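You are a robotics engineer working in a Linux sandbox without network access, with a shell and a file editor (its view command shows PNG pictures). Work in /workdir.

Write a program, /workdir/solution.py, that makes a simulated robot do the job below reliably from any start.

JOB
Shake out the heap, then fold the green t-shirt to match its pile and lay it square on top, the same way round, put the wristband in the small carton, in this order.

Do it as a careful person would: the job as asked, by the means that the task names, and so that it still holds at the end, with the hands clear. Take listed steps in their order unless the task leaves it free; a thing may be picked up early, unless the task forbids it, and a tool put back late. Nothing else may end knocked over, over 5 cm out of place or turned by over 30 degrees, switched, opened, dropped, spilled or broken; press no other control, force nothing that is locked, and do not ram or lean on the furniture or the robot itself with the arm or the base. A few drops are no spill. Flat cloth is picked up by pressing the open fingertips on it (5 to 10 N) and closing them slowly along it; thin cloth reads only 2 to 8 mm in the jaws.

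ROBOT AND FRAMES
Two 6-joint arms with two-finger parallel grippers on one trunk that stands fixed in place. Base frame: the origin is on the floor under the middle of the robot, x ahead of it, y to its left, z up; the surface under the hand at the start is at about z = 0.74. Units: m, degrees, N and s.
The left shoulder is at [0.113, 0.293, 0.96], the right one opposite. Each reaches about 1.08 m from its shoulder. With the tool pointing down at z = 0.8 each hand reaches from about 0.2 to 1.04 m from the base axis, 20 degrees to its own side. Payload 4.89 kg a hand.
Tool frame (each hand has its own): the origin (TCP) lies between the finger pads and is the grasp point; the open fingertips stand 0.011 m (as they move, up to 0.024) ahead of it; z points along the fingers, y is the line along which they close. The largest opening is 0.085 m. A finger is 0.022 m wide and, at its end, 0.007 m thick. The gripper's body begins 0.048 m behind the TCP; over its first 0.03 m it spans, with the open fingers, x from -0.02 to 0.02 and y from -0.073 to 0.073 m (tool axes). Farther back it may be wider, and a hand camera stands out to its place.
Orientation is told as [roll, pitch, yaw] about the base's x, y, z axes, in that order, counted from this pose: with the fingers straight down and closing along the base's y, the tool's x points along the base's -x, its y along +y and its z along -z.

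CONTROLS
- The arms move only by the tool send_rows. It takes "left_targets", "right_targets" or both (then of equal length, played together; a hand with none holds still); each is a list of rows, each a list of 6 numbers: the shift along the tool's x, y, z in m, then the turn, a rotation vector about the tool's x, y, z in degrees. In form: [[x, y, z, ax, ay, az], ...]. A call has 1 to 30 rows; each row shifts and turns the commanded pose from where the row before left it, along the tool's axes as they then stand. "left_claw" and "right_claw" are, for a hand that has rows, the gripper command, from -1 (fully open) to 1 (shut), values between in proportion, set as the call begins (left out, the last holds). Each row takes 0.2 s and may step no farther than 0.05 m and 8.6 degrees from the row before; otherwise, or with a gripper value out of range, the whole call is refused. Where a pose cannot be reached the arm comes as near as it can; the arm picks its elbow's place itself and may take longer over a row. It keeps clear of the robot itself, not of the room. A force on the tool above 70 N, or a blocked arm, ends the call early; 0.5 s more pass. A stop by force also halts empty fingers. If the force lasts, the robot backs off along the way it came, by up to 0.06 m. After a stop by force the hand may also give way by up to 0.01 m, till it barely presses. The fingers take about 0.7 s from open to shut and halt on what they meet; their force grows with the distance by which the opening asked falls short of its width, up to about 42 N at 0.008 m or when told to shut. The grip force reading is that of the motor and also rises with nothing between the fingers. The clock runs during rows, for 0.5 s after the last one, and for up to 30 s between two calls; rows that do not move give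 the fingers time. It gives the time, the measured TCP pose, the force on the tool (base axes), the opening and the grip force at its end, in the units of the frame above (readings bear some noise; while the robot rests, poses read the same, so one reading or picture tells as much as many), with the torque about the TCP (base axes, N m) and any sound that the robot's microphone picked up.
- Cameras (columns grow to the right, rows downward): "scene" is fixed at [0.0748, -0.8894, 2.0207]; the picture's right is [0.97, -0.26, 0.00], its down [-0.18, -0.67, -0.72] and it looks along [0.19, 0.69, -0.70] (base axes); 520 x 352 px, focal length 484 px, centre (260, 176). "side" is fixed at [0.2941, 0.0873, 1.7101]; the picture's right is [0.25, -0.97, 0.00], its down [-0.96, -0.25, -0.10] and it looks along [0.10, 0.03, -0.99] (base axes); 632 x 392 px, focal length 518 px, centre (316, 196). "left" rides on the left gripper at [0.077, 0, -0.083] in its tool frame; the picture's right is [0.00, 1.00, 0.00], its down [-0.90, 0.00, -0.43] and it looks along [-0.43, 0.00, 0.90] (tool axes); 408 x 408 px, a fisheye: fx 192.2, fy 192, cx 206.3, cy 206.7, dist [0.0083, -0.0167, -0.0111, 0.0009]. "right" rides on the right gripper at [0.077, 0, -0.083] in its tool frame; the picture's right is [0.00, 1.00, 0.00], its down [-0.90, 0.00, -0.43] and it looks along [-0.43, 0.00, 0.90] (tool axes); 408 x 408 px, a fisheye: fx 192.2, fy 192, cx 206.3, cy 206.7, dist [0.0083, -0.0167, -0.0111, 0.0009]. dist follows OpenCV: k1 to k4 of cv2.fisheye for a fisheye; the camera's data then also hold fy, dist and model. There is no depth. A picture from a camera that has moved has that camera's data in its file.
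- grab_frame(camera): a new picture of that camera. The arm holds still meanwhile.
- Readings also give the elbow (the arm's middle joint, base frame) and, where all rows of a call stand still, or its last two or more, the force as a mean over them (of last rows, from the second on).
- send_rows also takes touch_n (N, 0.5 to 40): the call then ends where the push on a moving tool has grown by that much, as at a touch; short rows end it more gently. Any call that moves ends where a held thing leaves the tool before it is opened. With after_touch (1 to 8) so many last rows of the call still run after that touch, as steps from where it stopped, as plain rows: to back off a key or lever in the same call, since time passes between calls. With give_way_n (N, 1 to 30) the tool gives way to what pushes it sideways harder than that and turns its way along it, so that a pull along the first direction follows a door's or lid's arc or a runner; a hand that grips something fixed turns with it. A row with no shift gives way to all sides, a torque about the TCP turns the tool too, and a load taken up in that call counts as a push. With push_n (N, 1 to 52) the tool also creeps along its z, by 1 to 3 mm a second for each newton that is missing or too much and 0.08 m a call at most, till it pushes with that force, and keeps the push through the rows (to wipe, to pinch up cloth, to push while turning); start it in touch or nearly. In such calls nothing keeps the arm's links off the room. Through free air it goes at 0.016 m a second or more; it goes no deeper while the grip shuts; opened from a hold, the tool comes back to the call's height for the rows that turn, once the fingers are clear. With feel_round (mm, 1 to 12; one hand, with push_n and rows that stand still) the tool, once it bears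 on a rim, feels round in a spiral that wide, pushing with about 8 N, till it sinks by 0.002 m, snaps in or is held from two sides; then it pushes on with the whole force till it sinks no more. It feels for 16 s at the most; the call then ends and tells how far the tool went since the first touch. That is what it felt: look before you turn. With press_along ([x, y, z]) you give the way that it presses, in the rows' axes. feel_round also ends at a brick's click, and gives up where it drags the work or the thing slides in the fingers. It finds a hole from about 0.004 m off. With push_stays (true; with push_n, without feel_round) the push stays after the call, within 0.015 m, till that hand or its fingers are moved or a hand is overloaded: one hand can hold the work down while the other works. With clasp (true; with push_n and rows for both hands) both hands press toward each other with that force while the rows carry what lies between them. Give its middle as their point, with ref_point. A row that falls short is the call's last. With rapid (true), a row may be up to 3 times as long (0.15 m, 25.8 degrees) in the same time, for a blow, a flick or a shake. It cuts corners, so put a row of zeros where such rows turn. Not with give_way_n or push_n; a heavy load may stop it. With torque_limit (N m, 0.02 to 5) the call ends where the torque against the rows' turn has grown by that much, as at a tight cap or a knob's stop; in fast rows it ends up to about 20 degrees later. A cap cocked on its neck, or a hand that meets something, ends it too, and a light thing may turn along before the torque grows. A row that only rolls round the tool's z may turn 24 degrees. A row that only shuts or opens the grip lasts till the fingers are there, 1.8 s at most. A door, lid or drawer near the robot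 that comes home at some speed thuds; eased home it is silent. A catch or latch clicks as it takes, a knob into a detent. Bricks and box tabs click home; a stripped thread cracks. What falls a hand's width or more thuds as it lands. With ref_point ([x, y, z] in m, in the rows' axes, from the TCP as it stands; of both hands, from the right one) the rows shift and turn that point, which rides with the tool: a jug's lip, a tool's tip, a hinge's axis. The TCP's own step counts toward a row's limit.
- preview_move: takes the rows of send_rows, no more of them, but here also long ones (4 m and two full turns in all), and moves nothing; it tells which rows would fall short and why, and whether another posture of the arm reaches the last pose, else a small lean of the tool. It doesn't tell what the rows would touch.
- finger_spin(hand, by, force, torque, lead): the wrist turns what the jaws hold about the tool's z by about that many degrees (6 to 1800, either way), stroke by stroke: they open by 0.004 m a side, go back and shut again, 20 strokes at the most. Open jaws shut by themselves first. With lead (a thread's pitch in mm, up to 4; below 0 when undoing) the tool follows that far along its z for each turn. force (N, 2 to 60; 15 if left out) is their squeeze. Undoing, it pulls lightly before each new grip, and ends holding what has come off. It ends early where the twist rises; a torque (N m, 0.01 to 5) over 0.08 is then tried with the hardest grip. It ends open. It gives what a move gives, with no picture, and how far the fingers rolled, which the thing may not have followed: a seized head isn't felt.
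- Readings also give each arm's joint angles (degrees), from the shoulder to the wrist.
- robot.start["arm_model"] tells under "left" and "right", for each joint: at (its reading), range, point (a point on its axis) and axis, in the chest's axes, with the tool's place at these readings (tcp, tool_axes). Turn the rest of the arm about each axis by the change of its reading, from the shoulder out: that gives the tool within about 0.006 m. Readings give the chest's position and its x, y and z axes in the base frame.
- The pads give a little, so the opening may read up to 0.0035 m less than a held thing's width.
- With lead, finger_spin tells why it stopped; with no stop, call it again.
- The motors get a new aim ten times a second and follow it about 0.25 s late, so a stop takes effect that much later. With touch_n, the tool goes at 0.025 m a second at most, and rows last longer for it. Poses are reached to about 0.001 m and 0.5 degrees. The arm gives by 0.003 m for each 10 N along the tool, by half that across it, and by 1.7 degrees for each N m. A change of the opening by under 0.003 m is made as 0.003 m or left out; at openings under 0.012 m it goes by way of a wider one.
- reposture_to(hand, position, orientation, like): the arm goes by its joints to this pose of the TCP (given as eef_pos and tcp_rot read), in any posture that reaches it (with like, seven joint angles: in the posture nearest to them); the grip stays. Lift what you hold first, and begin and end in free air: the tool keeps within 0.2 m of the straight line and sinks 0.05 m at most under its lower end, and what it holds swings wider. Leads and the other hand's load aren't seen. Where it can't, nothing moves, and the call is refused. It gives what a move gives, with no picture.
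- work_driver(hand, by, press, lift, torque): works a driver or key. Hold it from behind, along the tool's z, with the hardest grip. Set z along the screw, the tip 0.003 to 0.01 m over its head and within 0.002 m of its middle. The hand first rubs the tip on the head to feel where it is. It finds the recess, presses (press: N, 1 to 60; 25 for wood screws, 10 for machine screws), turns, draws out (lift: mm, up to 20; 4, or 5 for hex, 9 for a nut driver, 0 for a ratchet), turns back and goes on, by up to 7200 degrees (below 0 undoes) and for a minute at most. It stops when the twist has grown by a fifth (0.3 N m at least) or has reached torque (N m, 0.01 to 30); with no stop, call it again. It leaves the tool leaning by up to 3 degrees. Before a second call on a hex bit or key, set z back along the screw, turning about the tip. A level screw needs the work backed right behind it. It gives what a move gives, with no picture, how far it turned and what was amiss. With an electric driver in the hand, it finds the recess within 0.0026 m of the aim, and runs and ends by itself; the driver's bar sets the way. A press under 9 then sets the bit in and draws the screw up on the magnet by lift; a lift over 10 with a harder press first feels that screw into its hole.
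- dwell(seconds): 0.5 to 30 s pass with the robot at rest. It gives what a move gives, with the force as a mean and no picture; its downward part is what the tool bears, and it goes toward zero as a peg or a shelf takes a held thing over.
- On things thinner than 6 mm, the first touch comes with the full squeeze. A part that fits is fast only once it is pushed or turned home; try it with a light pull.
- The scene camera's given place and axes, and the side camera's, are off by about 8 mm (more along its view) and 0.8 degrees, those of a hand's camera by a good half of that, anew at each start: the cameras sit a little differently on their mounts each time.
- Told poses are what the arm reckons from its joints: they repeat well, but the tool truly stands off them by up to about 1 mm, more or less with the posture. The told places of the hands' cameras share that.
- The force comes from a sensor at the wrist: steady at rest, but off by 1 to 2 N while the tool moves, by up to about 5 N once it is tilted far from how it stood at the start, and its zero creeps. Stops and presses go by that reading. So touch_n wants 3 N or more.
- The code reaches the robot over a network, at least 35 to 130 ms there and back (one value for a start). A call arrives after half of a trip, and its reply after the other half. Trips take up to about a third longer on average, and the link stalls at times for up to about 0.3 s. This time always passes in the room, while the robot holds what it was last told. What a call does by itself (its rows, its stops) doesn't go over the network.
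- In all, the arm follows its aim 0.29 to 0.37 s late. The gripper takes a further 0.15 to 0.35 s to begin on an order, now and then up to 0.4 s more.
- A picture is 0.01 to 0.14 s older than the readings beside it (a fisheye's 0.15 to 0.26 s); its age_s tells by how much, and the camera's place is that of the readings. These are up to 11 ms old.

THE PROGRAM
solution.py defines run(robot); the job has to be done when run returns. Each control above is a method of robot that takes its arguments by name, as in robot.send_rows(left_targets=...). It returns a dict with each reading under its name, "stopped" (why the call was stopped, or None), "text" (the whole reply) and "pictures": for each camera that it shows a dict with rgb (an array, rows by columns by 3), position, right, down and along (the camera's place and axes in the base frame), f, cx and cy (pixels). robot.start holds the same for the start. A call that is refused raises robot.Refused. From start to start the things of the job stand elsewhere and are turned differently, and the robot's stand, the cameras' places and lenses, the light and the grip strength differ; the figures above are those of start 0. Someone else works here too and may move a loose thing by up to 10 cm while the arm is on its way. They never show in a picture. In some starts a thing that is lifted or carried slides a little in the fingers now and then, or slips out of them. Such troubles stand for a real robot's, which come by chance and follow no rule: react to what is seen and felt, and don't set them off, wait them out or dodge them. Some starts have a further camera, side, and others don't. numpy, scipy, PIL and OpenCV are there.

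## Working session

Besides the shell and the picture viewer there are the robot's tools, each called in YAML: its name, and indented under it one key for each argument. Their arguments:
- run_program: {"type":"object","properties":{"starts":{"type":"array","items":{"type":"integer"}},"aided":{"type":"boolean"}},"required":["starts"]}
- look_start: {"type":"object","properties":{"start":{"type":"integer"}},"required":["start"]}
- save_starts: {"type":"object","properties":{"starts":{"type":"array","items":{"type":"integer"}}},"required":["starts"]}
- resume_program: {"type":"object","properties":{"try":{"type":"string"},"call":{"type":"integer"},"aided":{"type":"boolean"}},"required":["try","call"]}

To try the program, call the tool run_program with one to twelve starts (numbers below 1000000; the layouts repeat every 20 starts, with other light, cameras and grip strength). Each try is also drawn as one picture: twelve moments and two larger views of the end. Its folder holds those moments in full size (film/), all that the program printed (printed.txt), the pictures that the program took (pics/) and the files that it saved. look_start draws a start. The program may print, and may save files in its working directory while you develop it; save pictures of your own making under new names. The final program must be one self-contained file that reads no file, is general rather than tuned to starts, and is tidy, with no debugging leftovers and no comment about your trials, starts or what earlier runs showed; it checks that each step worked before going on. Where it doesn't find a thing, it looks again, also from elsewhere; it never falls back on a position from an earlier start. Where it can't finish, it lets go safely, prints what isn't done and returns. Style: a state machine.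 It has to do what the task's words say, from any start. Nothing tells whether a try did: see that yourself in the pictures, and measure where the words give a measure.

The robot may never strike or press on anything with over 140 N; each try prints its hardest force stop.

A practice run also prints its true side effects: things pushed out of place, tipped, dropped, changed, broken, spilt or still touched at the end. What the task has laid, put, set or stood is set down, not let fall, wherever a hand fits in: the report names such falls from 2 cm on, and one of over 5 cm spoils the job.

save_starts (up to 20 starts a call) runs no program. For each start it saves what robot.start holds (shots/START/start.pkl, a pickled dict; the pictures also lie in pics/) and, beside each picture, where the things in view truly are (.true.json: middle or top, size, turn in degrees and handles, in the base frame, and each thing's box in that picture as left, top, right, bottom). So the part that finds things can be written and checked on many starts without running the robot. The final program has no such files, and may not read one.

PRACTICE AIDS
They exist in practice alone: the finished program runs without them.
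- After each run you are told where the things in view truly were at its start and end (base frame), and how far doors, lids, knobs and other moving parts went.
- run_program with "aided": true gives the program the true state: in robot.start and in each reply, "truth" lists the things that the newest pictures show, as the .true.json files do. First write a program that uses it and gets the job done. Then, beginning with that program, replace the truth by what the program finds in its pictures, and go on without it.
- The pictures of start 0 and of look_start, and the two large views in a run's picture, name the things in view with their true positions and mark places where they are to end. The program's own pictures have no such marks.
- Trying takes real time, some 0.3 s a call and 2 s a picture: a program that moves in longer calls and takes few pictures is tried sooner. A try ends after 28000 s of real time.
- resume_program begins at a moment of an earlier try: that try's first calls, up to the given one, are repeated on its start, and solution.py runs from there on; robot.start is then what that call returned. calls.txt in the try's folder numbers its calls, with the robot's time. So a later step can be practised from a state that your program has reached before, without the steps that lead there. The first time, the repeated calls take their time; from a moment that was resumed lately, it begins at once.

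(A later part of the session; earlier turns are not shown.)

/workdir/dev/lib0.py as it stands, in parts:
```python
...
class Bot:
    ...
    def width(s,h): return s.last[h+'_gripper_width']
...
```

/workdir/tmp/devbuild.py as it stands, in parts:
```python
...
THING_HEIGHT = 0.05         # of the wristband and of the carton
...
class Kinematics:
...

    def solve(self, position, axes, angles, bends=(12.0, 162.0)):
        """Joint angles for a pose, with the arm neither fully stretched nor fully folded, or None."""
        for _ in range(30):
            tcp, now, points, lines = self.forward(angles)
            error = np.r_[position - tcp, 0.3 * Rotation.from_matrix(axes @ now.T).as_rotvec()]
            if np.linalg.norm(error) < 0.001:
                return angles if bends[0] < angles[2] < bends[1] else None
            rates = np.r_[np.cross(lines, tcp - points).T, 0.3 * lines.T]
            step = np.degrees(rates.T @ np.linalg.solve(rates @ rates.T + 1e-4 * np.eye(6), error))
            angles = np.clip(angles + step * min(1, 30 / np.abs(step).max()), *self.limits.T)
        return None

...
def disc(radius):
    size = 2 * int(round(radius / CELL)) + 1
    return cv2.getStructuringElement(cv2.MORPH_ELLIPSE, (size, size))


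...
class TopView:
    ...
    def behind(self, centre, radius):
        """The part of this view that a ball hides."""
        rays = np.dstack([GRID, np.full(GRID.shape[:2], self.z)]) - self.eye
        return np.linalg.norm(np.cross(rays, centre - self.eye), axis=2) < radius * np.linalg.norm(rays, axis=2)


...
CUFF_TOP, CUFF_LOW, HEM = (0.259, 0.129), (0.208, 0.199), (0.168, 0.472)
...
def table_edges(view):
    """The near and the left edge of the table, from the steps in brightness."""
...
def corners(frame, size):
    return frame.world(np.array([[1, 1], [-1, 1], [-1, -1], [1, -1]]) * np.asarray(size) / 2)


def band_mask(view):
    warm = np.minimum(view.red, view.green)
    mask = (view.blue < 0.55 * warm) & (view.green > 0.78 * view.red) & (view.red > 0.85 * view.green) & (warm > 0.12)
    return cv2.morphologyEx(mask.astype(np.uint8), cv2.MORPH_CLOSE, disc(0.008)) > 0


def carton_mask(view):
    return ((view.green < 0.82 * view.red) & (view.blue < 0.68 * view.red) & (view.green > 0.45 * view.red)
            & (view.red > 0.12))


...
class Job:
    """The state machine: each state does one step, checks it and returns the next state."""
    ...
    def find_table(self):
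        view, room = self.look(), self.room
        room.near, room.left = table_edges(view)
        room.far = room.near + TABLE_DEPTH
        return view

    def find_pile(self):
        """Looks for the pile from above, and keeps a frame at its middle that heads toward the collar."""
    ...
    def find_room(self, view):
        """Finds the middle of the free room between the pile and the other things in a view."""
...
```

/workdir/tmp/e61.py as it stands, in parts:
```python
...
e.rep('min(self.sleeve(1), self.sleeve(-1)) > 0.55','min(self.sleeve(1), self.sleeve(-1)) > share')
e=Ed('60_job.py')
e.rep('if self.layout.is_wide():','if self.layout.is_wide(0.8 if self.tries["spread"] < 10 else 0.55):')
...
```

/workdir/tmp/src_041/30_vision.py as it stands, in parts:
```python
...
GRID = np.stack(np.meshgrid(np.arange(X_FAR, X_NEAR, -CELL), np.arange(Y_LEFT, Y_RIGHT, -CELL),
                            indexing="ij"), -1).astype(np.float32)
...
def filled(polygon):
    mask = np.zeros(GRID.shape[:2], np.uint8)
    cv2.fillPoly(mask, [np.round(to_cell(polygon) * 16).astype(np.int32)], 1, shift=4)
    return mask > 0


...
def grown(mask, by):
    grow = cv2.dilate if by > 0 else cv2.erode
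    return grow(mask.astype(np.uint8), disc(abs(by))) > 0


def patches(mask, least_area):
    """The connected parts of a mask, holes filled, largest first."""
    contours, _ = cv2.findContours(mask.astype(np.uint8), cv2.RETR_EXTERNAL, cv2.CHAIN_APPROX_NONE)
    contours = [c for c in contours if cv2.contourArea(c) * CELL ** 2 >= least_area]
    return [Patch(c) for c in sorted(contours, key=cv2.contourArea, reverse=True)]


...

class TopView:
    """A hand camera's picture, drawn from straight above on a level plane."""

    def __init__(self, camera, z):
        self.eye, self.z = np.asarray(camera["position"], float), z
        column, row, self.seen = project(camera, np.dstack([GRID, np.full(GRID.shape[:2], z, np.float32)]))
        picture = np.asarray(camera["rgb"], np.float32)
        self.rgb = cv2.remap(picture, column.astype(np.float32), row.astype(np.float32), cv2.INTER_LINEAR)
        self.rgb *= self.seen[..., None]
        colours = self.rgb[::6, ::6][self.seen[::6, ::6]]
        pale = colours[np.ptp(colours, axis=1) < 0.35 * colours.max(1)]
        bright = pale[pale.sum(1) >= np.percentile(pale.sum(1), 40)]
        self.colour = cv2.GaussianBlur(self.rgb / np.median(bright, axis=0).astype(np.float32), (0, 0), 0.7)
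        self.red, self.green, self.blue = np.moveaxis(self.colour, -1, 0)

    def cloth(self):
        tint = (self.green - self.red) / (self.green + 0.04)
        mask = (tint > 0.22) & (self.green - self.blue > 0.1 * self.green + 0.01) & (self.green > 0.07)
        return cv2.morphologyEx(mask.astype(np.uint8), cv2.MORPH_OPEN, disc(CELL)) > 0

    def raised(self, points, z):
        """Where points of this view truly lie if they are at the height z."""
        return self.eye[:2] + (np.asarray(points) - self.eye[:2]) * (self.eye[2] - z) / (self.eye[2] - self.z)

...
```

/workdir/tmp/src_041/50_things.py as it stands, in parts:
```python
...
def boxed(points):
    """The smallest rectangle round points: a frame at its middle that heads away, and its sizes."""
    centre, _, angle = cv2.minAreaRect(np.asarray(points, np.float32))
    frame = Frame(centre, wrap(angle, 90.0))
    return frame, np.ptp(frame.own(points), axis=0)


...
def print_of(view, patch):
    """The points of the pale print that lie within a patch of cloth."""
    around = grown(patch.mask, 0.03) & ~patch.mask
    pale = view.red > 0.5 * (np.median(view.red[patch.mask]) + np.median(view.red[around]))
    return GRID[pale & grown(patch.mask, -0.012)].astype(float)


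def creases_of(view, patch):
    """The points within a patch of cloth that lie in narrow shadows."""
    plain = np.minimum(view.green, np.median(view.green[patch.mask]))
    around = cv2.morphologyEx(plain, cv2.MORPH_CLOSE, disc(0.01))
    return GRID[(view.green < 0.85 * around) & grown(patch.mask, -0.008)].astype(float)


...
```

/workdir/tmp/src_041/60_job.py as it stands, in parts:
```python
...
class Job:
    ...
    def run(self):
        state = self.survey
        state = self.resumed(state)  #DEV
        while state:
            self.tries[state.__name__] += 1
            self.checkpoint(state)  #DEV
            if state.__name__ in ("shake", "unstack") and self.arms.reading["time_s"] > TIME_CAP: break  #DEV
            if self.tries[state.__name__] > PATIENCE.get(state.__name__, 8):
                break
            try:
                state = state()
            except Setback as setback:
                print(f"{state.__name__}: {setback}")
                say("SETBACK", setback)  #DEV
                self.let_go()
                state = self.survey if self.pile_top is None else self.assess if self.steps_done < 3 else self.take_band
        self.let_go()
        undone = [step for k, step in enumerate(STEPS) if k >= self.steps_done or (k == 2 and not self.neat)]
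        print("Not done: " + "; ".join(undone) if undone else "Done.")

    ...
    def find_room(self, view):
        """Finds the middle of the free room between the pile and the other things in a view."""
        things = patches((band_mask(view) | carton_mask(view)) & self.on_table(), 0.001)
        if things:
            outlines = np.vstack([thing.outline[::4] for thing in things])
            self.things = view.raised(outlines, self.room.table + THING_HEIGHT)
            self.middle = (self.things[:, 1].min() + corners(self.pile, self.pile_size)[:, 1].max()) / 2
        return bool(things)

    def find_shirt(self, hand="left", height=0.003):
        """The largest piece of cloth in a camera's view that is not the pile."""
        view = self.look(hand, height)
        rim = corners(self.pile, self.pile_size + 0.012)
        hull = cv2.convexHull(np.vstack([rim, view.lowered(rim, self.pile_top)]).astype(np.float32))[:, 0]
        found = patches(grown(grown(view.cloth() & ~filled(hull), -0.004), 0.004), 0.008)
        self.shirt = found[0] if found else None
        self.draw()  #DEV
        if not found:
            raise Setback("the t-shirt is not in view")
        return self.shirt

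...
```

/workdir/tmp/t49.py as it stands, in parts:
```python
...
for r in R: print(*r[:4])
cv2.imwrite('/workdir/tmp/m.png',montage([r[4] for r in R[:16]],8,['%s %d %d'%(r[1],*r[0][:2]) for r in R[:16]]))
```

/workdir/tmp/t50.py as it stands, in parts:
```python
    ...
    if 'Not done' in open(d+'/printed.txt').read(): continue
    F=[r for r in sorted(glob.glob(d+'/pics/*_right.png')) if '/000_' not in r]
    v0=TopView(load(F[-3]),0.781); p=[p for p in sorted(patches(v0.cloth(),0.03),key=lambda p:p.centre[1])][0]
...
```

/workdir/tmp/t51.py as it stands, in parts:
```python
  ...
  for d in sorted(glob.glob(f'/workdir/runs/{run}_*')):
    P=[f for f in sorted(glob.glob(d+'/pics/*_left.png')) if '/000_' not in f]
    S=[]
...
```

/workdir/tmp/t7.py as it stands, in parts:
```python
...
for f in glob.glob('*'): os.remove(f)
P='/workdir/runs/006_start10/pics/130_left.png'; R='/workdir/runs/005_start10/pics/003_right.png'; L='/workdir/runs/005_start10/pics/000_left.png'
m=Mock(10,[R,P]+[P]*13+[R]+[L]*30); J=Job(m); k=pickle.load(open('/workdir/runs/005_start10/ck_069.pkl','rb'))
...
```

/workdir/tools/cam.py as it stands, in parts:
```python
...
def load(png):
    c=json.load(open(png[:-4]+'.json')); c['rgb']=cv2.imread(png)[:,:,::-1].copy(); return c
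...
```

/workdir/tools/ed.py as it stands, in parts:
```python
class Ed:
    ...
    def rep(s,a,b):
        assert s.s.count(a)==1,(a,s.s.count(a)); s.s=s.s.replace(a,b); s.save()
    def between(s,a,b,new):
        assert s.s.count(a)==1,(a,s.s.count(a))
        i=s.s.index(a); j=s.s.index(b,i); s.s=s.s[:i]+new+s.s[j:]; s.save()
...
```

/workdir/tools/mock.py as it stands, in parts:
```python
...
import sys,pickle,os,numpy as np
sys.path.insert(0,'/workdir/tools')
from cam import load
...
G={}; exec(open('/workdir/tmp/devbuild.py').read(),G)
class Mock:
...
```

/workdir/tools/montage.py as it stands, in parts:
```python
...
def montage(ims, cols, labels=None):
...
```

View /workdir/tmp/m226.png

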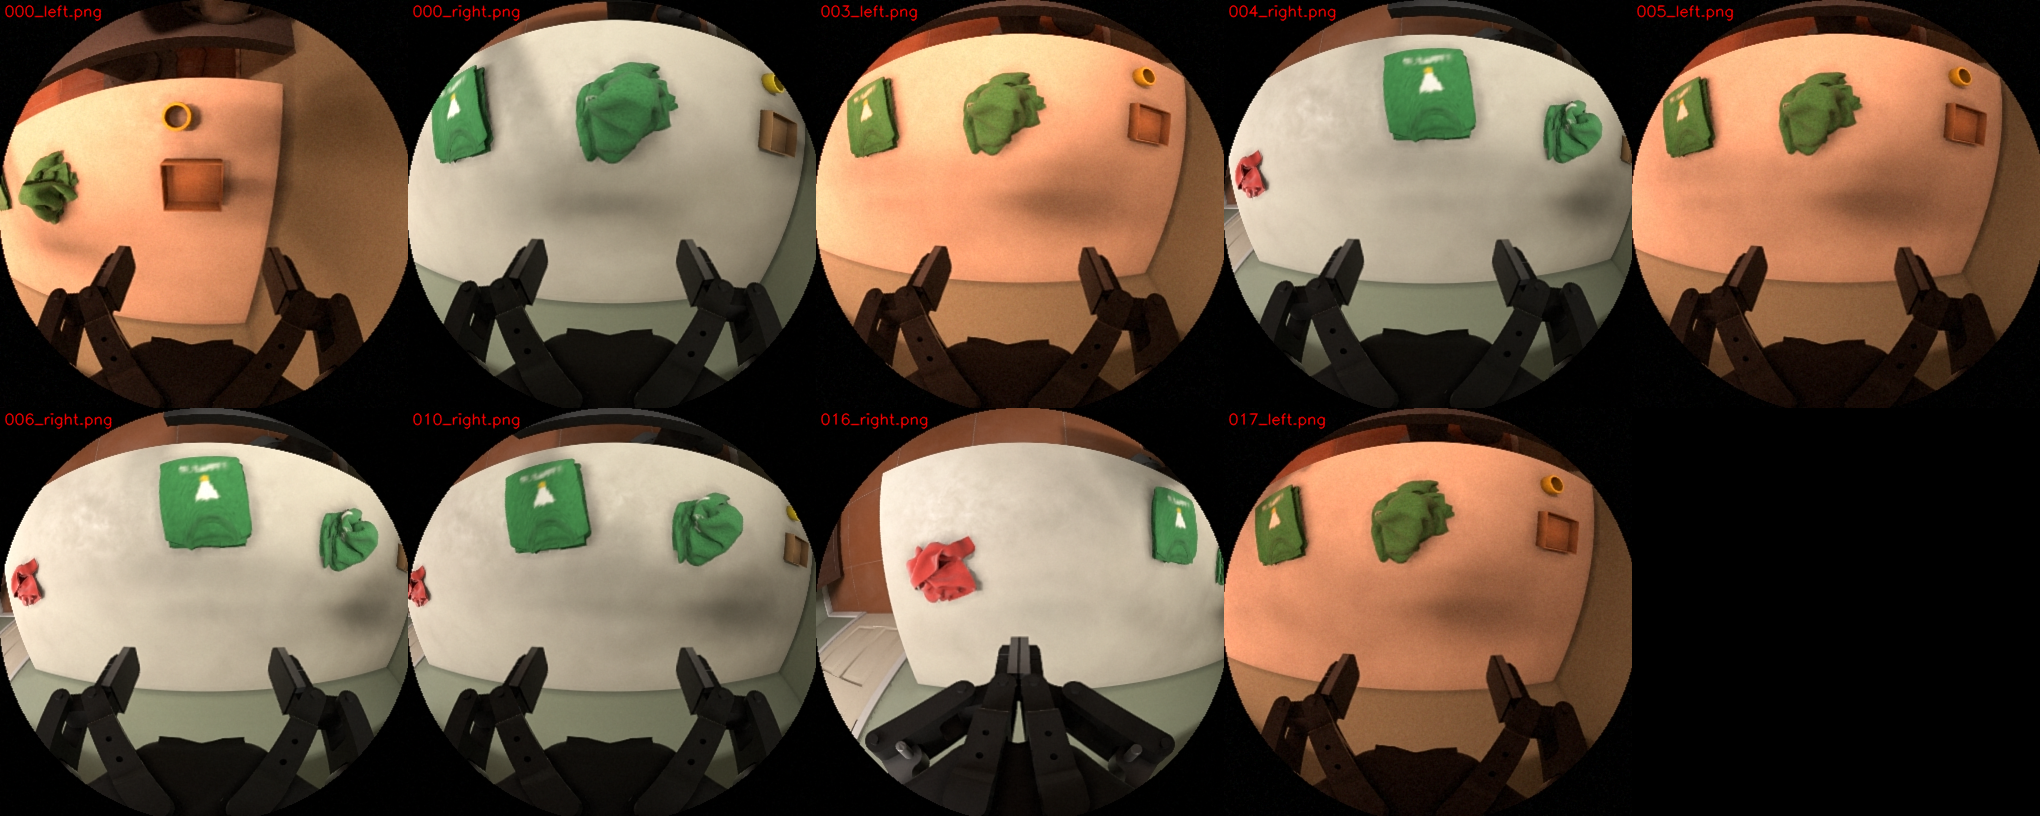

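```bash
cd /workdir; cp tmp/devbuild.py tmp/devbuild_041.py; cat > tmp/e62.py <<'EOF'
import sys; sys.path.insert(0,'/workdir/tools')
from ed import Ed
e=Ed('30_vision.py')
e.rep('''class TopView:
''','''def table_colour(colours):
    """The colour that the table has to a camera: it is the largest bright surface, whatever the camera's cast."""
    def brighter(some):
        return np.maximum(np.median(some[some.sum(1) >= np.percentile(some.sum(1), 40)], axis=0), 1.0)

    relative = colours / brighter(colours)
    tints = np.ptp(relative, axis=1) / (relative.max(1) + 1e-6)
    return brighter(colours[tints <= max(0.3, np.percentile(tints, 20))]).astype(np.float32)


class TopView:
''')
e.between('''        colours = self.rgb[::6, ::6][self.seen[::6, ::6]]
''','''        self.red, self.green, self.blue''','''        self.colour = cv2.GaussianBlur(self.rgb / table_colour(self.rgb[::6, ::6][self.seen[::6, ::6]]), (0, 0), 0.7)
''')
e=Ed('60_job.py')
e.rep('''            except Setback as setback:
                print(f"{state.__name__}: {setback}")''','''            except (Setback, IndexError, ValueError, cv2.error) as setback:     # also a picture that can't be read
                print(f"{state.__name__}: {setback}")''')
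e.between('''        if things:
            outlines''','''    def find_shirt''','''        if not things:
            return False
        outlines = view.raised(np.vstack([thing.outline[::4] for thing in things]), self.room.table + THING_HEIGHT)
        left, right = outlines[:, 1].min(), corners(self.pile, self.pile_size)[:, 1].max()
        if left - right < 2 * HEM[0]:
            return False
        self.things, self.middle = outlines, (left + right) / 2
        return True

''')
EOF
python tmp/e62.py; python tools/build.py dev tmp/devbuild.py
cat > tmp/t52.py <<'EOF'
# colour casts of all hand cameras; old against new white
import sys,glob; sys.path.insert(0,'/workdir/tools')
from mock import *
from montage import montage
O={}; exec(open('/workdir/tmp/devbuild_041.py').read(),O)
globals().update(G); R=[]
for d in sorted(glob.glob('/workdir/runs/03[3-9]_*')+glob.glob('/workdir/runs/04*')):
    for h in ('left','right'):
        F=[f for f in sorted(glob.glob(d+f'/pics/*_{h}.png')) if '/000_' not in f]
        if not F: continue
        c=load(F[0]); v=TopView(c,0.743); w=table_colour(v.rgb[::6,::6][v.seen[::6,::6]])
        try: o=O['TopView'](c,0.743); k=v.seen&(v.green>0.5); ratio=np.median(o.colour[k]/np.maximum(v.colour[k],1e-3),0)
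        except Exception: ratio=np.zeros(3)
        R.append((round(float(w[2]/w[0]),2),round(float(w[1]/w[0]),2),d[-12:],h,w.round().tolist(),ratio.round(3).tolist()))
R.sort()
for r in R[:8]+R[-4:]: print(*r)
print(len(R),'largest change',np.sort([np.abs(np.array(r[5])-1).max() for r in R])[-8:].round(3))
ims=[]
for n in ('003_left','017_left'):
    c=load(f'/workdir/runs/042_start226/pics/{n}.png'); v=TopView(c,0.743); im=np.clip(v.colour[:,:,::-1]*200,0,255).astype('u1'); m=im.copy()
    m[v.cloth()]=(255,0,0); m[band_mask(v)]=(0,255,255); m[carton_mask(v)]=(0,0,255); ims+=[im,m]; print(table_edges(v),[ (p.centre.round(3),round(p.area,4)) for p in patches(v.cloth(),0.008)])
cv2.imwrite('/workdir/tmp/m.png',montage(ims,2,['']*4))
EOF
timeout 200 python tmp/t52.py
```

```text
1438 lines
0.5 0.69 042_start226 left [253.0, 176.0, 126.0] [0.9940000176429749, 0.7730000019073486, 0.7450000047683716]
0.7 0.85 039_start187 right [221.0, 187.0, 154.0] [0.9779999852180481, 0.9789999723434448, 0.9789999723434448]
0.71 0.87 033_start138 left [228.0, 199.0, 163.0] [0.9879999756813049, 0.9879999756813049, 0.9860000014305115]
0.71 0.88 040_start195 right [191.0, 167.0, 135.0] [0.9909999966621399, 0.9890000224113464, 0.9869999885559082]
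0.72 0.88 036_start172 left [194.0, 171.0, 139.0] [0.9789999723434448, 0.9789999723434448, 0.9779999852180481]
0.72 0.88 037_start172 left [194.0, 171.0, 139.0] [0.9789999723434448, 0.9779999852180481, 0.9779999852180481]
0.73 0.87 036_start232 right [211.0, 183.0, 153.0] [0.9869999885559082, 0.9860000014305115, 0.9850000143051147]
0.73 0.87 037_start232 right [211.0, 183.0, 153.0] [0.9860000014305115, 0.9850000143051147, 0.9860000014305115]
0.93 1.02 035_start168 left [148.0, 151.0, 137.0] [1.0, 1.0, 1.0]
0.93 1.02 037_start168 left [148.0, 151.0, 137.0] [1.0, 1.0, 1.0]
0.95 1.0 041_start204 left [198.0, 197.0, 187.0] [1.0010000467300415, 1.0010000467300415, 1.0010000467300415]
0.97 0.99 042_start219 left [178.0, 177.0, 172.0] [1.0010000467300415, 1.0010000467300415, 1.0010000467300415]
240 largest change [0.015 0.015 0.015 0.018 0.022 0.022 0.022 0.255]
(0.23399999737739563, 0.5440000295639038) [(array([ 0.41 , -0.475]), 0.0517), (array([ 0.455, -0.047]), 0.0287)]
(0.23399999737739563, 0.5440000295639038) [(array([ 0.41 , -0.474]), 0.0529), (array([ 0.455, -0.047]), 0.0291)]
```

View /workdir/tmp/m.png

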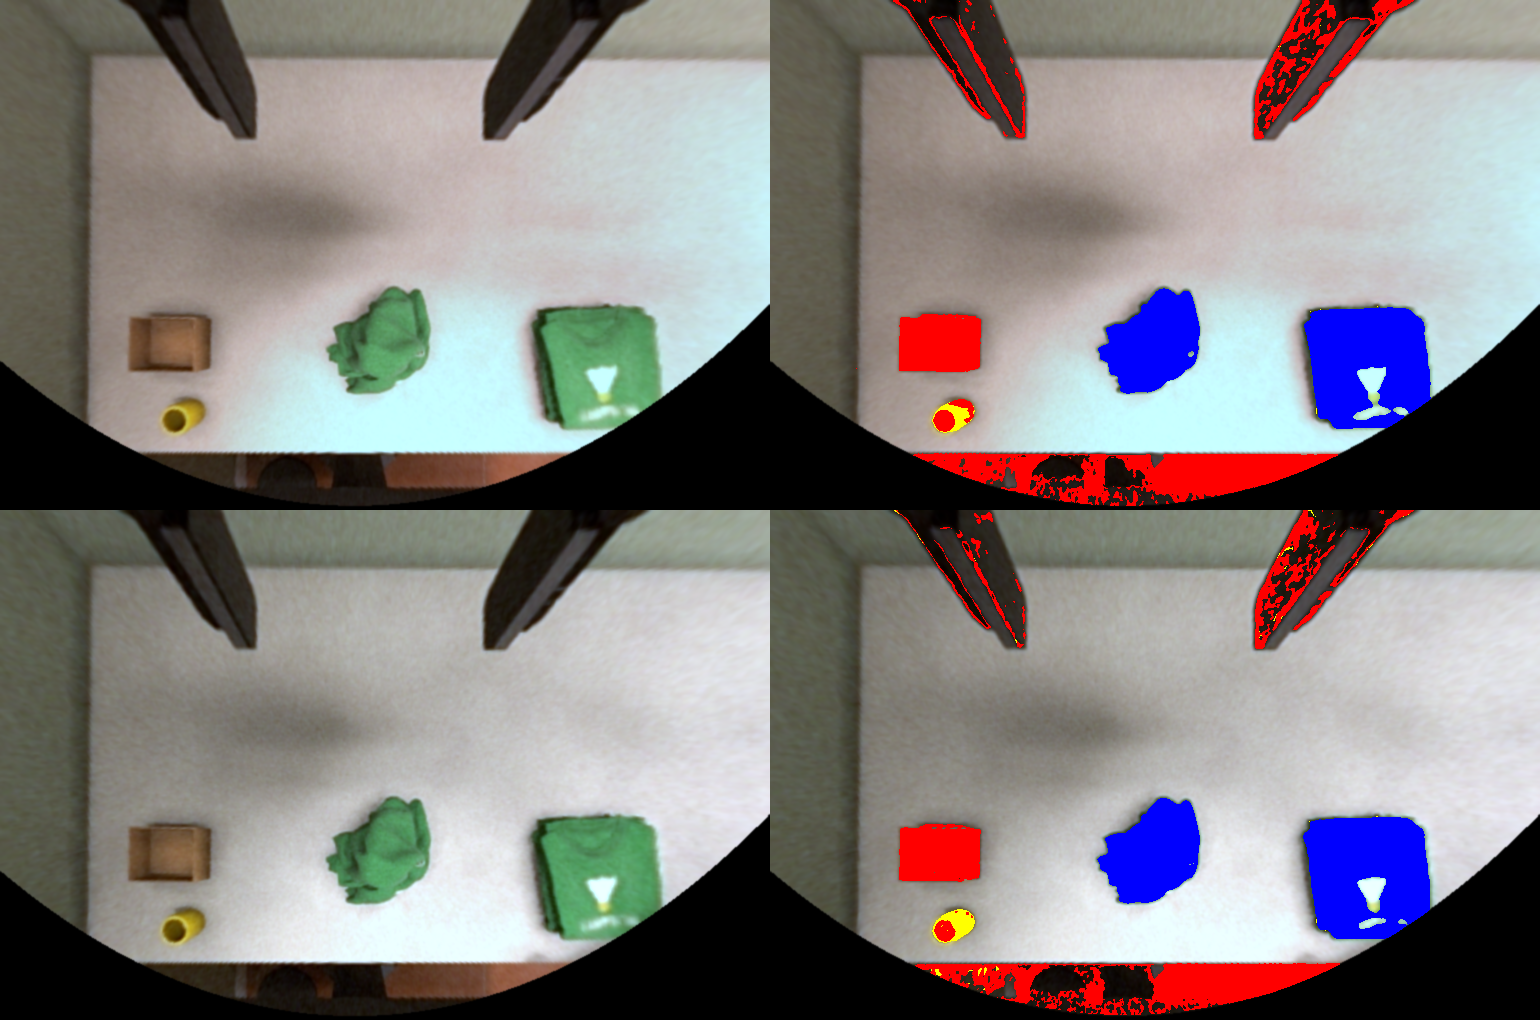

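View /workdir/tmp/m49.png

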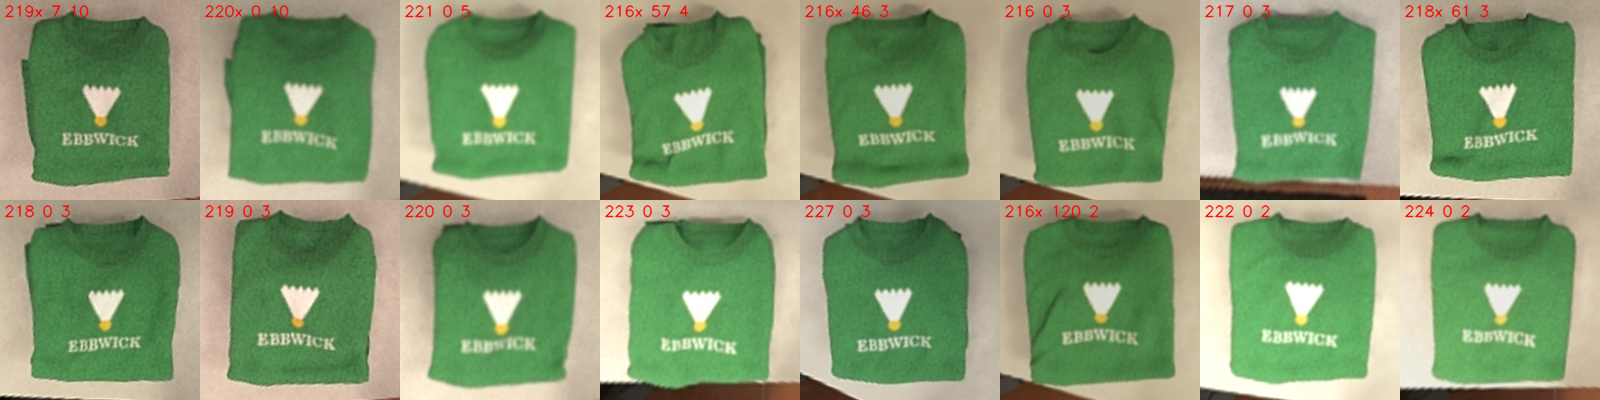

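```bash
cd /workdir; cat > tmp/t53.py <<'EOF'
import sys,glob; sys.path.insert(0,'/workdir/tools')
from mock import *
O={}; exec(open('/workdir/tmp/devbuild_041.py').read(),O)
globals().update(G)
def cm(v,k): return carton_mask(v)&(v.red-v.blue>k)
for n in ('000_left','003_left','005_left','017_left'):
    v=TopView(load(f'/workdir/runs/042_start226/pics/{n}.png'),0.743); far=GRID[...,0]>0.66
    m=carton_mask(v)&far; print(n,m.sum(),np.percentile((v.red-v.blue)[m],[50,90,99,100]).round(3),np.percentile(v.red[m],[50,90,99]).round(2))
def foot(v,mask):
    mask=mask&(GRID[...,0]>0.3)&(GRID[...,1]<0.53)
    for p in patches(grown(grown(mask,-0.002),0.002),0.003):
        hull=cv2.convexHull(p.outline.astype('f4'))[:,0]; a,b=(filled(v.raised(hull,0.74+h)) for h in (0,0.05))
        for f in patches(a&b,0.0015):
            fr,s=boxed(f.outline); return np.r_[fr.origin,np.sort(s)]
    return np.zeros(4)
D=[]
for d in sorted(glob.glob('/workdir/runs/04[12]*')):
    if '226' in d: continue
    for f in sorted(glob.glob(d+'/pics/*_left.png'))[-5:-2:2]:
        c=load(f); o=O['TopView'](c,0.765); v=TopView(c,0.765); ref=foot(o,O['carton_mask'](o))
        D.append([np.abs(foot(v,cm(v,k))-ref).max() for k in (0,0.1,0.13,0.16)])
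print((1000*np.sort(D,0)[-6:]).round(1),len(D))
EOF
timeout 200 python tmp/t53.py
```

```text
000_left 8451 [0.066 0.136 0.163 0.217] [0.15 0.22 0.32]
003_left 5468 [0.078 0.13  0.161 0.208] [0.16 0.25 0.37]
005_left 3625 [0.079 0.127 0.159 0.189] [0.15 0.21 0.31]
017_left 4432 [0.079 0.128 0.162 0.196] [0.15 0.21 0.31]
[[  1.6   1.6   2.2 271.7]
 [  1.7   1.7   6.8 272.1]
 [  2.2   2.2  14.9 300.1]
 [  2.4   2.4  19.8 303.9]
 [268.  268.  272.1 315. ]
 [306.  306.  300.1 337.1]] 46
```

```bash
cd /workdir; cat > tmp/e63.py <<'EOF'
import sys; sys.path.insert(0,'/workdir/tools')
from ed import Ed
e=Ed('50_things.py')
e.between('def carton_mask(view):','def print_of','''def carton_mask(view):
    """Brown card: its dark parts count only next to bright ones, as the fingers may look dark brown too."""
    brown = (view.green < 0.82 * view.red) & (view.blue < 0.68 * view.red) & (view.green > 0.45 * view.red)
    return brown & (view.red > 0.12) & grown(grown(brown & (view.red > 0.33), -0.006), 0.05)


''')
EOF
python tmp/e63.py; python tools/build.py dev tmp/devbuild.py
cat > tmp/t54.py <<'EOF'
import sys,glob; sys.path.insert(0,'/workdir/tools')
from mock import *
from multiprocessing import Pool
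O={}; exec(open('/workdir/tmp/devbuild_041.py').read(),O)
globals().update(G)
def foot(v,mask,least,held):
    mask=mask&(GRID[...,0]>0.295-0.055*(least<0.001))&(GRID[...,1]<0.53)
    if held is not None: mask&=~v.behind(held,0.05)
    for p in patches(grown(grown(mask,-0.002),0.002),least):
        hull=cv2.convexHull(p.outline.astype('f4'))[:,0]; a,b=(filled(v.raised(hull,0.74+h)) for h in (0,0.05))
        for f in patches(a&b,least/2):
            fr,s=boxed(f.outline); return np.r_[fr.origin,np.sort(s)]
    return np.zeros(4)
def cast(c):
    v=TopView(c,0.743); w=table_colour(v.rgb[::6,::6][v.seen[::6,::6]])
    return dict(c,rgb=np.clip(np.asarray(c['rgb'])*np.array([255,172,122])/w+[2,0,-2],0,255).astype('u1'))
def one(a):
    k,f=a; c=load(f); held=np.array(c['position'])+[0.077,0,-0.093] if k==2 else None
    out=[]
    for name,least in (('carton_mask',0.003),('band_mask',0.0008)):
        if (k==1 and least>0.001) or (k==2 and least<0.001): out+=[0,0]; continue
        o=O['TopView'](c,0.765); ref=foot(o,O[name](o),least,held)
        for cc in (c,cast(c)):
            v=TopView(cc,0.765); out.append(round(1000*np.abs(foot(v,G[name](v),least,held)-ref)[:2].max()))
    return f[-26:],k,out
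jobs=[]
for d in sorted(glob.glob('/workdir/runs/04[012]*')):
    if d[-3:] in ('226','193','213'): continue
    F=sorted(glob.glob(d+'/pics/*_left.png')); jobs+=[(0,F[-5]),(1,F[-4]),(2,F[-3]),(3,F[-1])]
with Pool(8) as p: R=p.map(one,jobs)
print(len(R),np.percentile([r[2] for r in R],[50,90],axis=0))
for r in R:
    if max(r[2])>5: print(r)
for n in ('000_left','003_left','005_left','017_left'):
    v=TopView(load(f'/workdir/runs/042_start226/pics/{n}.png'),0.765); on=(GRID[...,0]>0.24)&(GRID[...,1]<0.538)
    print(n,[(p.centre.round(3),round(p.area,4)) for p in patches((band_mask(v)|carton_mask(v))&on,0.001)],foot(v,carton_mask(v),0.004,None).round(3),foot(v,band_mask(v),0.0008,None).round(3))
EOF
timeout 250 python tmp/t54.py
```

```text
1439 lines
132 [[0. 0. 0. 1.]
 [0. 1. 0. 2.]]
('start197/pics/188_left.png', 1, [0, 0, 1, 313])
('start210/pics/251_left.png', 1, [0, 0, 0, 313])
('start219/pics/305_left.png', 1, [0, 0, 0, 316])
('start221/pics/169_left.png', 3, [6, 5, 0, 1])
('start225/pics/183_left.png', 1, [0, 0, 0, 310])
('start225/pics/199_left.png', 3, [7, 7, 0, 2])
000_left [(array([0.458, 0.358]), 0.0141), (array([0.317, 0.334]), 0.0025)] [0.454 0.361 0.096 0.118] [0.317 0.336 0.048 0.05 ]
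003_left [(array([0.455, 0.364]), 0.0164), (array([0.317, 0.339]), 0.0037)] [0.457 0.359 0.102 0.118] [0.323 0.331 0.028 0.044]
005_left [(array([0.455, 0.364]), 0.0158), (array([0.317, 0.339]), 0.0037)] [0.457 0.36  0.102 0.116] [0.318 0.336 0.043 0.043]
017_left [(array([0.456, 0.365]), 0.016), (array([0.317, 0.339]), 0.0037)] [0.457 0.36  0.102 0.116] [0.318 0.337 0.042 0.044]
```

```bash
cd /workdir; cat > tmp/e64.py <<'EOF'
import sys; sys.path.insert(0,'/workdir/tools')
from ed import Ed
e=Ed('50_things.py')
e.between('def band_mask(view):','def print_of','''def near_lit(view, mask, width):
    """The parts of a mask that lie near a lit piece of some width. In the dark, the fingers may take on any hue."""
    return mask & (view.red > 0.12) & grown(grown(mask & (view.red > 0.33), -width / 2), 0.05)


def band_mask(view):
    warm = np.minimum(view.red, view.green)
    yellow = (view.blue < 0.55 * warm) & (view.green > 0.78 * view.red) & (view.red > 0.85 * view.green) & (warm > 0.12)
    return cv2.morphologyEx(near_lit(view, yellow, 0.004).astype(np.uint8), cv2.MORPH_CLOSE, disc(0.008)) > 0


def carton_mask(view):
    brown = (view.green < 0.82 * view.red) & (view.blue < 0.68 * view.red) & (view.green > 0.45 * view.red)
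    return near_lit(view, brown, 0.012)


''')
EOF
python tmp/e64.py; python tools/build.py dev tmp/devbuild.py; timeout 250 python tmp/t54.py
cat > tmp/t55.py <<'EOF'
# cloth outline, print and creases: old white against new white, with and without an added cast
import sys,glob; sys.path.insert(0,'/workdir/tools')
from mock import *
from multiprocessing import Pool
O={}; exec(open('/workdir/tmp/devbuild_041.py').read(),O)
globals().update(G)
def cast(c,t):
    v=TopView(c,0.743); w=table_colour(v.rgb[::6,::6][v.seen[::6,::6]])
    return dict(c,rgb=np.clip(np.asarray(c['rgb'])*np.array(t)/w,0,255).astype('u1'))
def m(v,z):
    ps=patches(grown(grown(v.cloth(),-0.004),0.004),0.008); p=min(ps,key=lambda p:abs(p.centre[1]-v.eye[1]))
    return np.r_[1000*p.centre,1e4*p.area,len(print_of(v,p)),len(creases_of(v,p))]
def one(f):
    c=load(f); z=0.743 if 'left' in f else 0.8; ref=m(O['TopView'](c,z),z)
    return [m(TopView(cc,z),z)-ref for cc in (c,cast(c,[255,172,122]),cast(c,[140,190,240]))]
jobs=[]
for d in sorted(glob.glob('/workdir/runs/04[12]*')):
    if '226' in d: continue
    L=sorted(glob.glob(d+'/pics/*_left.png')); R=sorted(glob.glob(d+'/pics/*_right.png')); jobs+=[L[6],L[8],L[9],R[-1],R[-2]]
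with Pool(8) as p: R=np.abs(np.array(p.map(one,jobs)))
np.set_printoptions(suppress=True); print(np.percentile(R,[50,90,100],axis=0).round(1))
EOF
timeout 200 python tmp/t55.py
```

```text
1443 lines
132 [[0. 0. 0. 1.]
 [0. 1. 0. 2.]]
('start197/pics/188_left.png', 1, [0, 0, 1, 313])
('start210/pics/251_left.png', 1, [0, 0, 0, 313])
('start219/pics/305_left.png', 1, [0, 0, 0, 316])
('start221/pics/169_left.png', 3, [6, 5, 0, 1])
('start225/pics/183_left.png', 1, [0, 0, 0, 310])
('start225/pics/199_left.png', 3, [7, 7, 0, 2])
000_left [(array([0.458, 0.358]), 0.0141), (array([0.317, 0.334]), 0.0025)] [0.454 0.361 0.096 0.118] [0.317 0.336 0.048 0.05 ]
003_left [(array([0.455, 0.364]), 0.0164), (array([0.317, 0.339]), 0.0037)] [0.457 0.359 0.102 0.118] [0.323 0.331 0.028 0.044]
005_left [(array([0.455, 0.364]), 0.0158), (array([0.317, 0.339]), 0.0037)] [0.457 0.36  0.102 0.116] [0.318 0.336 0.043 0.043]
017_left [(array([0.456, 0.365]), 0.016), (array([0.317, 0.339]), 0.0037)] [0.457 0.36  0.102 0.116] [0.318 0.337 0.042 0.044]
[[[ 0.   0.   0.1  0.   0. ]
  [ 0.1  0.   0.4  0.   2. ]
  [ 0.   0.   0.4  0.   3. ]]

 [[ 0.   0.   0.4  0.   0. ]
  [ 0.2  0.1  1.4 34.6  8. ]
  [ 0.1  0.1  1.   1.   8.6]]

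 [[ 0.2  0.5  3.9 22.  12. ]
  [ 0.5  0.9  6.2 87.  23. ]
  [ 0.3  0.7  5.2 27.  19. ]]]
```

```bash
cd /workdir; cat > tmp/e65.py <<'EOF'
import sys; sys.path.insert(0,'/workdir/tools')
from ed import Ed
e=Ed('30_vision.py')
e.between('''    relative = colours / brighter(colours)''','''

class TopView''','''    relative = colours / brighter(colours)
    plain = (np.ptp(relative, axis=1) < 0.3 * relative.max(1)) & (relative.min(1) > 0.5) & (colours.max(1) < 250)
    return brighter(colours[plain] if plain.mean() > 0.1 else colours).astype(np.float32)
''')
EOF
cp src/30_vision.py tmp/30_vision_a.py; python tmp/e65.py; python tools/build.py dev tmp/devbuild.py; timeout 250 python tmp/t54.py; timeout 200 python tmp/t55.py; timeout 100 python tmp/t52.py | tail -3
```

```text
1443 lines
132 [[0. 0. 0. 0.]
 [1. 1. 1. 1.]]
('start192/pics/444_left.png', 3, [23, 1, 0, 0])
('start195/pics/195_left.png', 3, [14, 0, 2, 0])
('start208/pics/177_left.png', 3, [6, 0, 0, 0])
('start221/pics/169_left.png', 3, [12, 1, 1, 1])
('start225/pics/199_left.png', 3, [9, 0, 1, 1])
000_left [(array([0.458, 0.358]), 0.0141), (array([0.317, 0.334]), 0.0025)] [0.454 0.361 0.096 0.118] [0.318 0.336 0.048 0.049]
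003_left [(array([0.455, 0.364]), 0.0159), (array([0.317, 0.338]), 0.0036)] [0.457 0.36  0.102 0.116] [0.317 0.336 0.042 0.043]
005_left [(array([0.455, 0.364]), 0.0158), (array([0.317, 0.339]), 0.0037)] [0.457 0.36  0.102 0.116] [0.318 0.336 0.042 0.043]
017_left [(array([0.456, 0.365]), 0.016), (array([0.317, 0.339]), 0.0037)] [0.457 0.36  0.102 0.116] [0.318 0.337 0.042 0.044]
[[[ 0.   0.   0.3  0.   0. ]
  [ 0.   0.   0.8  0.   4. ]
  [ 0.   0.   0.6  0.   3. ]]

 [[ 0.   0.1  1.2  0.   2.6]
  [ 0.1  0.1  2.2 12.6 12. ]
  [ 0.1  0.1  1.6  1.  12.6]]

 [[ 0.2  0.6  3.5 14.  14. ]
  [ 0.3  0.7  6.2 58.  33. ]
  [ 0.3  0.7  5.1 24.  27. ]]]
240 largest change [0.067 0.071 0.081 0.088 0.1   0.13  0.134 0.421]
(0.23399999737739563, 0.5440000295639038) [(array([ 0.41 , -0.475]), 0.0526), (array([ 0.454, -0.047]), 0.0293)]
(0.23399999737739563, 0.5440000295639038) [(array([ 0.41 , -0.474]), 0.0529), (array([ 0.455, -0.047]), 0.0292)]
```

```bash
cd /workdir; sed -i 's/-width \/ 2), 0.05)/-width \/ 2), 0.08)/; s/near_lit(view, brown, 0.012)/near_lit(view, brown, 0.008)/' src/50_things.py; python tools/build.py dev tmp/devbuild.py; timeout 250 python tmp/t54.py; python - <<'EOF'
import sys,glob; sys.path.insert(0,'/workdir/tools')
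from mock import *
from montage import montage
O={}; exec(open('/workdir/tmp/devbuild_041.py').read(),O)
globals().update(G); ims=[]
for f in ('040_start192/pics/444','040_start195/pics/195','042_start221/pics/169'):
    c=load(f'/workdir/runs/{f}_left.png')
    for N in (O,G):
        v=N['TopView'](c,0.765); im=np.clip(v.colour[:,:,::-1]*200,0,255).astype('u1'); k=N['carton_mask'](v); im[k]=im[k]//2+np.array([127,0,0],'u1'); ims.append(cv2.resize(im[250:400,110:270],None,fx=2,fy=2))
cv2.imwrite('/workdir/tmp/m.png',montage(ims,6,['old','new']*3))
EOF
python tools/build.py final; grep -n "DEV\|say(\|pickle" solution.py; awk 'length>120' solution.py
```

```text
1443 lines
132 [[0. 0. 0. 0.]
 [1. 1. 1. 1.]]
000_left [(array([0.458, 0.358]), 0.0141), (array([0.317, 0.334]), 0.0025)] [0.454 0.361 0.096 0.118] [0.318 0.336 0.048 0.049]
003_left [(array([0.455, 0.364]), 0.0159), (array([0.317, 0.338]), 0.0036)] [0.457 0.36  0.102 0.116] [0.317 0.336 0.042 0.043]
005_left [(array([0.455, 0.364]), 0.0158), (array([0.317, 0.339]), 0.0037)] [0.457 0.36  0.102 0.116] [0.318 0.336 0.042 0.043]
017_left [(array([0.456, 0.365]), 0.016), (array([0.317, 0.339]), 0.0037)] [0.457 0.36  0.102 0.116] [0.318 0.337 0.042 0.044]
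1346 lines
```

View /workdir/tmp/m.png

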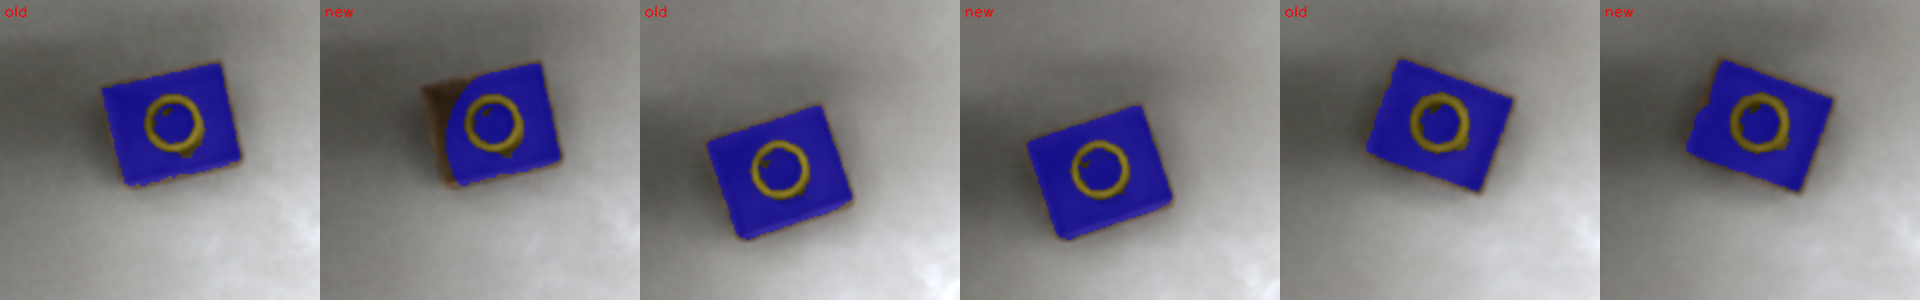

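```bash
cd /workdir; cat > tmp/e66.py <<'EOF'
import sys; sys.path.insert(0,'/workdir/tools')
from ed import Ed
e=Ed('50_things.py')
e.between('def near_lit(','def print_of','''def band_mask(view):
    warm = np.minimum(view.red, view.green)
    mask = (view.blue < 0.55 * warm) & (view.green > 0.78 * view.red) & (view.red > 0.85 * view.green) & view.lit
    return cv2.morphologyEx(mask.astype(np.uint8), cv2.MORPH_CLOSE, disc(0.008)) > 0


def carton_mask(view):
    return (view.green < 0.82 * view.red) & (view.blue < 0.68 * view.red) & (view.green > 0.45 * view.red) & view.lit


''')
e=Ed('30_vision.py')
e.rep('''        self.red, self.green, self.blue = np.moveaxis(self.colour, -1, 0)
''','''        self.red, self.green, self.blue = np.moveaxis(self.colour, -1, 0)
        by_fingers = row > camera["cy"] + 0.1 * camera["fy"]        # they are dark, and may take on any hue
        self.lit = self.red > np.where(by_fingers, 0.33, 0.12)
''')
EOF
python tmp/e66.py; python tools/build.py dev tmp/devbuild.py; timeout 250 python tmp/t54.py; (timeout 100 python tmp/t14b.py 2>&1 | grep -c " ok "); python tools/build.py final; grep -n "DEV\|say(\|pickle" solution.py; awk 'length>120' solution.py; diff tmp/final_041.py solution.py; python - <<'EOF'
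# the survey's find_room on the first pictures of all recent tries
import sys,glob; sys.path.insert(0,'/workdir/tools')
from mock import *
globals().update(G); G['say']=lambda *a:None; out=[]
for d in sorted(glob.glob('/workdir/runs/04[12]*')):
    J=Job(Mock(10,[])); J.arms.truth=None; J.middle=-0.04
    J.arms.picture=lambda h: load(d+('/pics/005_left.png' if h=='left' else '/pics/006_right.png'))
    v=J.find_table(); out.append((d[-3:],J.find_pile() and J.find_room(v),round(J.middle,3)))
print(out)
EOF
```

```text
1439 lines
132 [[0. 0. 0. 0.]
 [1. 1. 1. 1.]]
000_left [(array([0.458, 0.358]), 0.0141), (array([0.317, 0.334]), 0.0025)] [0.454 0.361 0.096 0.118] [0.318 0.336 0.048 0.049]
003_left [(array([0.455, 0.364]), 0.0159), (array([0.317, 0.338]), 0.0036)] [0.457 0.36  0.102 0.116] [0.317 0.336 0.042 0.043]
005_left [(array([0.455, 0.364]), 0.0158), (array([0.317, 0.339]), 0.0037)] [0.457 0.36  0.102 0.116] [0.318 0.336 0.042 0.043]
017_left [(array([0.456, 0.365]), 0.016), (array([0.317, 0.339]), 0.0037)] [0.457 0.36  0.102 0.116] [0.318 0.337 0.042 0.044]
11
1342 lines
431a432,441
> def table_colour(colours):
>     """The colour that the table has to a camera: it is the largest bright surface, whatever the camera's cast."""
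>     def brighter(some):
>         return np.maximum(np.median(some[some.sum(1) >= np.percentile(some.sum(1), 40)], axis=0), 1.0)
> 
>     relative = colours / brighter(colours)
>     plain = (np.ptp(relative, axis=1) < 0.3 * relative.max(1)) & (relative.min(1) > 0.5) & (colours.max(1) < 250)
>     return brighter(colours[plain] if plain.mean() > 0.1 else colours).astype(np.float32)
> 
> 
441,444c451
<         colours = self.rgb[::6, ::6][self.seen[::6, ::6]]
<         pale = colours[np.ptp(colours, axis=1) < 0.35 * colours.max(1)]
<         bright = pale[pale.sum(1) >= np.percentile(pale.sum(1), 40)]
<         self.colour = cv2.GaussianBlur(self.rgb / np.median(bright, axis=0).astype(np.float32), (0, 0), 0.7)
---
>         self.colour = cv2.GaussianBlur(self.rgb / table_colour(self.rgb[::6, ::6][self.seen[::6, ::6]]), (0, 0), 0.7)
445a453,454
>         by_fingers = row > camera["cy"] + 0.1 * camera["fy"]        # they are dark, and may take on any hue
>         self.lit = self.red > np.where(by_fingers, 0.33, 0.12)
668c677
<     mask = (view.blue < 0.55 * warm) & (view.green > 0.78 * view.red) & (view.red > 0.85 * view.green) & (warm > 0.12)
---
>     mask = (view.blue < 0.55 * warm) & (view.green > 0.78 * view.red) & (view.red > 0.85 * view.green) & view.lit
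673,674c682
<     return ((view.green < 0.82 * view.red) & (view.blue < 0.68 * view.red) & (view.green > 0.45 * view.red)
<             & (view.red > 0.12))
---
>     return (view.green < 0.82 * view.red) & (view.blue < 0.68 * view.red) & (view.green > 0.45 * view.red) & view.lit
725c733
<             except Setback as setback:
---
>             except (Setback, IndexError, ValueError, cv2.error) as setback:     # also a picture that can't be read
926,930c934,941
<         if things:
<             outlines = np.vstack([thing.outline[::4] for thing in things])
<             self.things = view.raised(outlines, self.room.table + THING_HEIGHT)
<             self.middle = (self.things[:, 1].min() + corners(self.pile, self.pile_size)[:, 1].max()) / 2
<         return bool(things)
---
>         if not things:
>             return False
>         outlines = view.raised(np.vstack([thing.outline[::4] for thing in things]), self.room.table + THING_HEIGHT)
>         left, right = outlines[:, 1].min(), corners(self.pile, self.pile_size)[:, 1].max()
>         if left - right < 2 * HEM[0]:
>             return False
>         self.things, self.middle = outlines, (left + right) / 2
>         return True
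[('204', True, np.float64(-0.048)), ('205', True, np.float64(-0.05)), ('206', True, np.float64(-0.033)), ('207', True, np.float64(-0.03)), ('208', True, np.float64(-0.06)), ('209', True, np.float64(-0.044)), ('210', True, np.float64(-0.05)), ('211', True, np.float64(-0.067)), ('212', True, np.float64(-0.047)), ('213', True, np.float64(0.058)), ('214', True, np.float64(-0.035)), ('215', True, np.float64(-0.036)), ('216', True, np.float64(-0.041)), ('217', True, np.float64(-0.058)), ('218', True, np.float64(-0.041)), ('219', True, np.float64(-0.067)), ('220', True, np.float64(-0.039)), ('221', True, np.float64(-0.039)), ('222', True, np.float64(-0.054)), ('223', True, np.float64(-0.062)), ('224', True, np.float64(-0.043)), ('225', True, np.float64(-0.053)), ('226', True, np.float64(-0.034)), ('227', True, np.float64(-0.024))]
```

```bash
cd /workdir; cp solution.py tmp/final_043.py; rm -rf tmp/src_043; cp -r src tmp/src_043; ls runs | sed 's/.*start//' | sort -n | uniq | awk '$1>=226' | tr '\n' ' '
```

```text
226 227 232 237 253 279 
```

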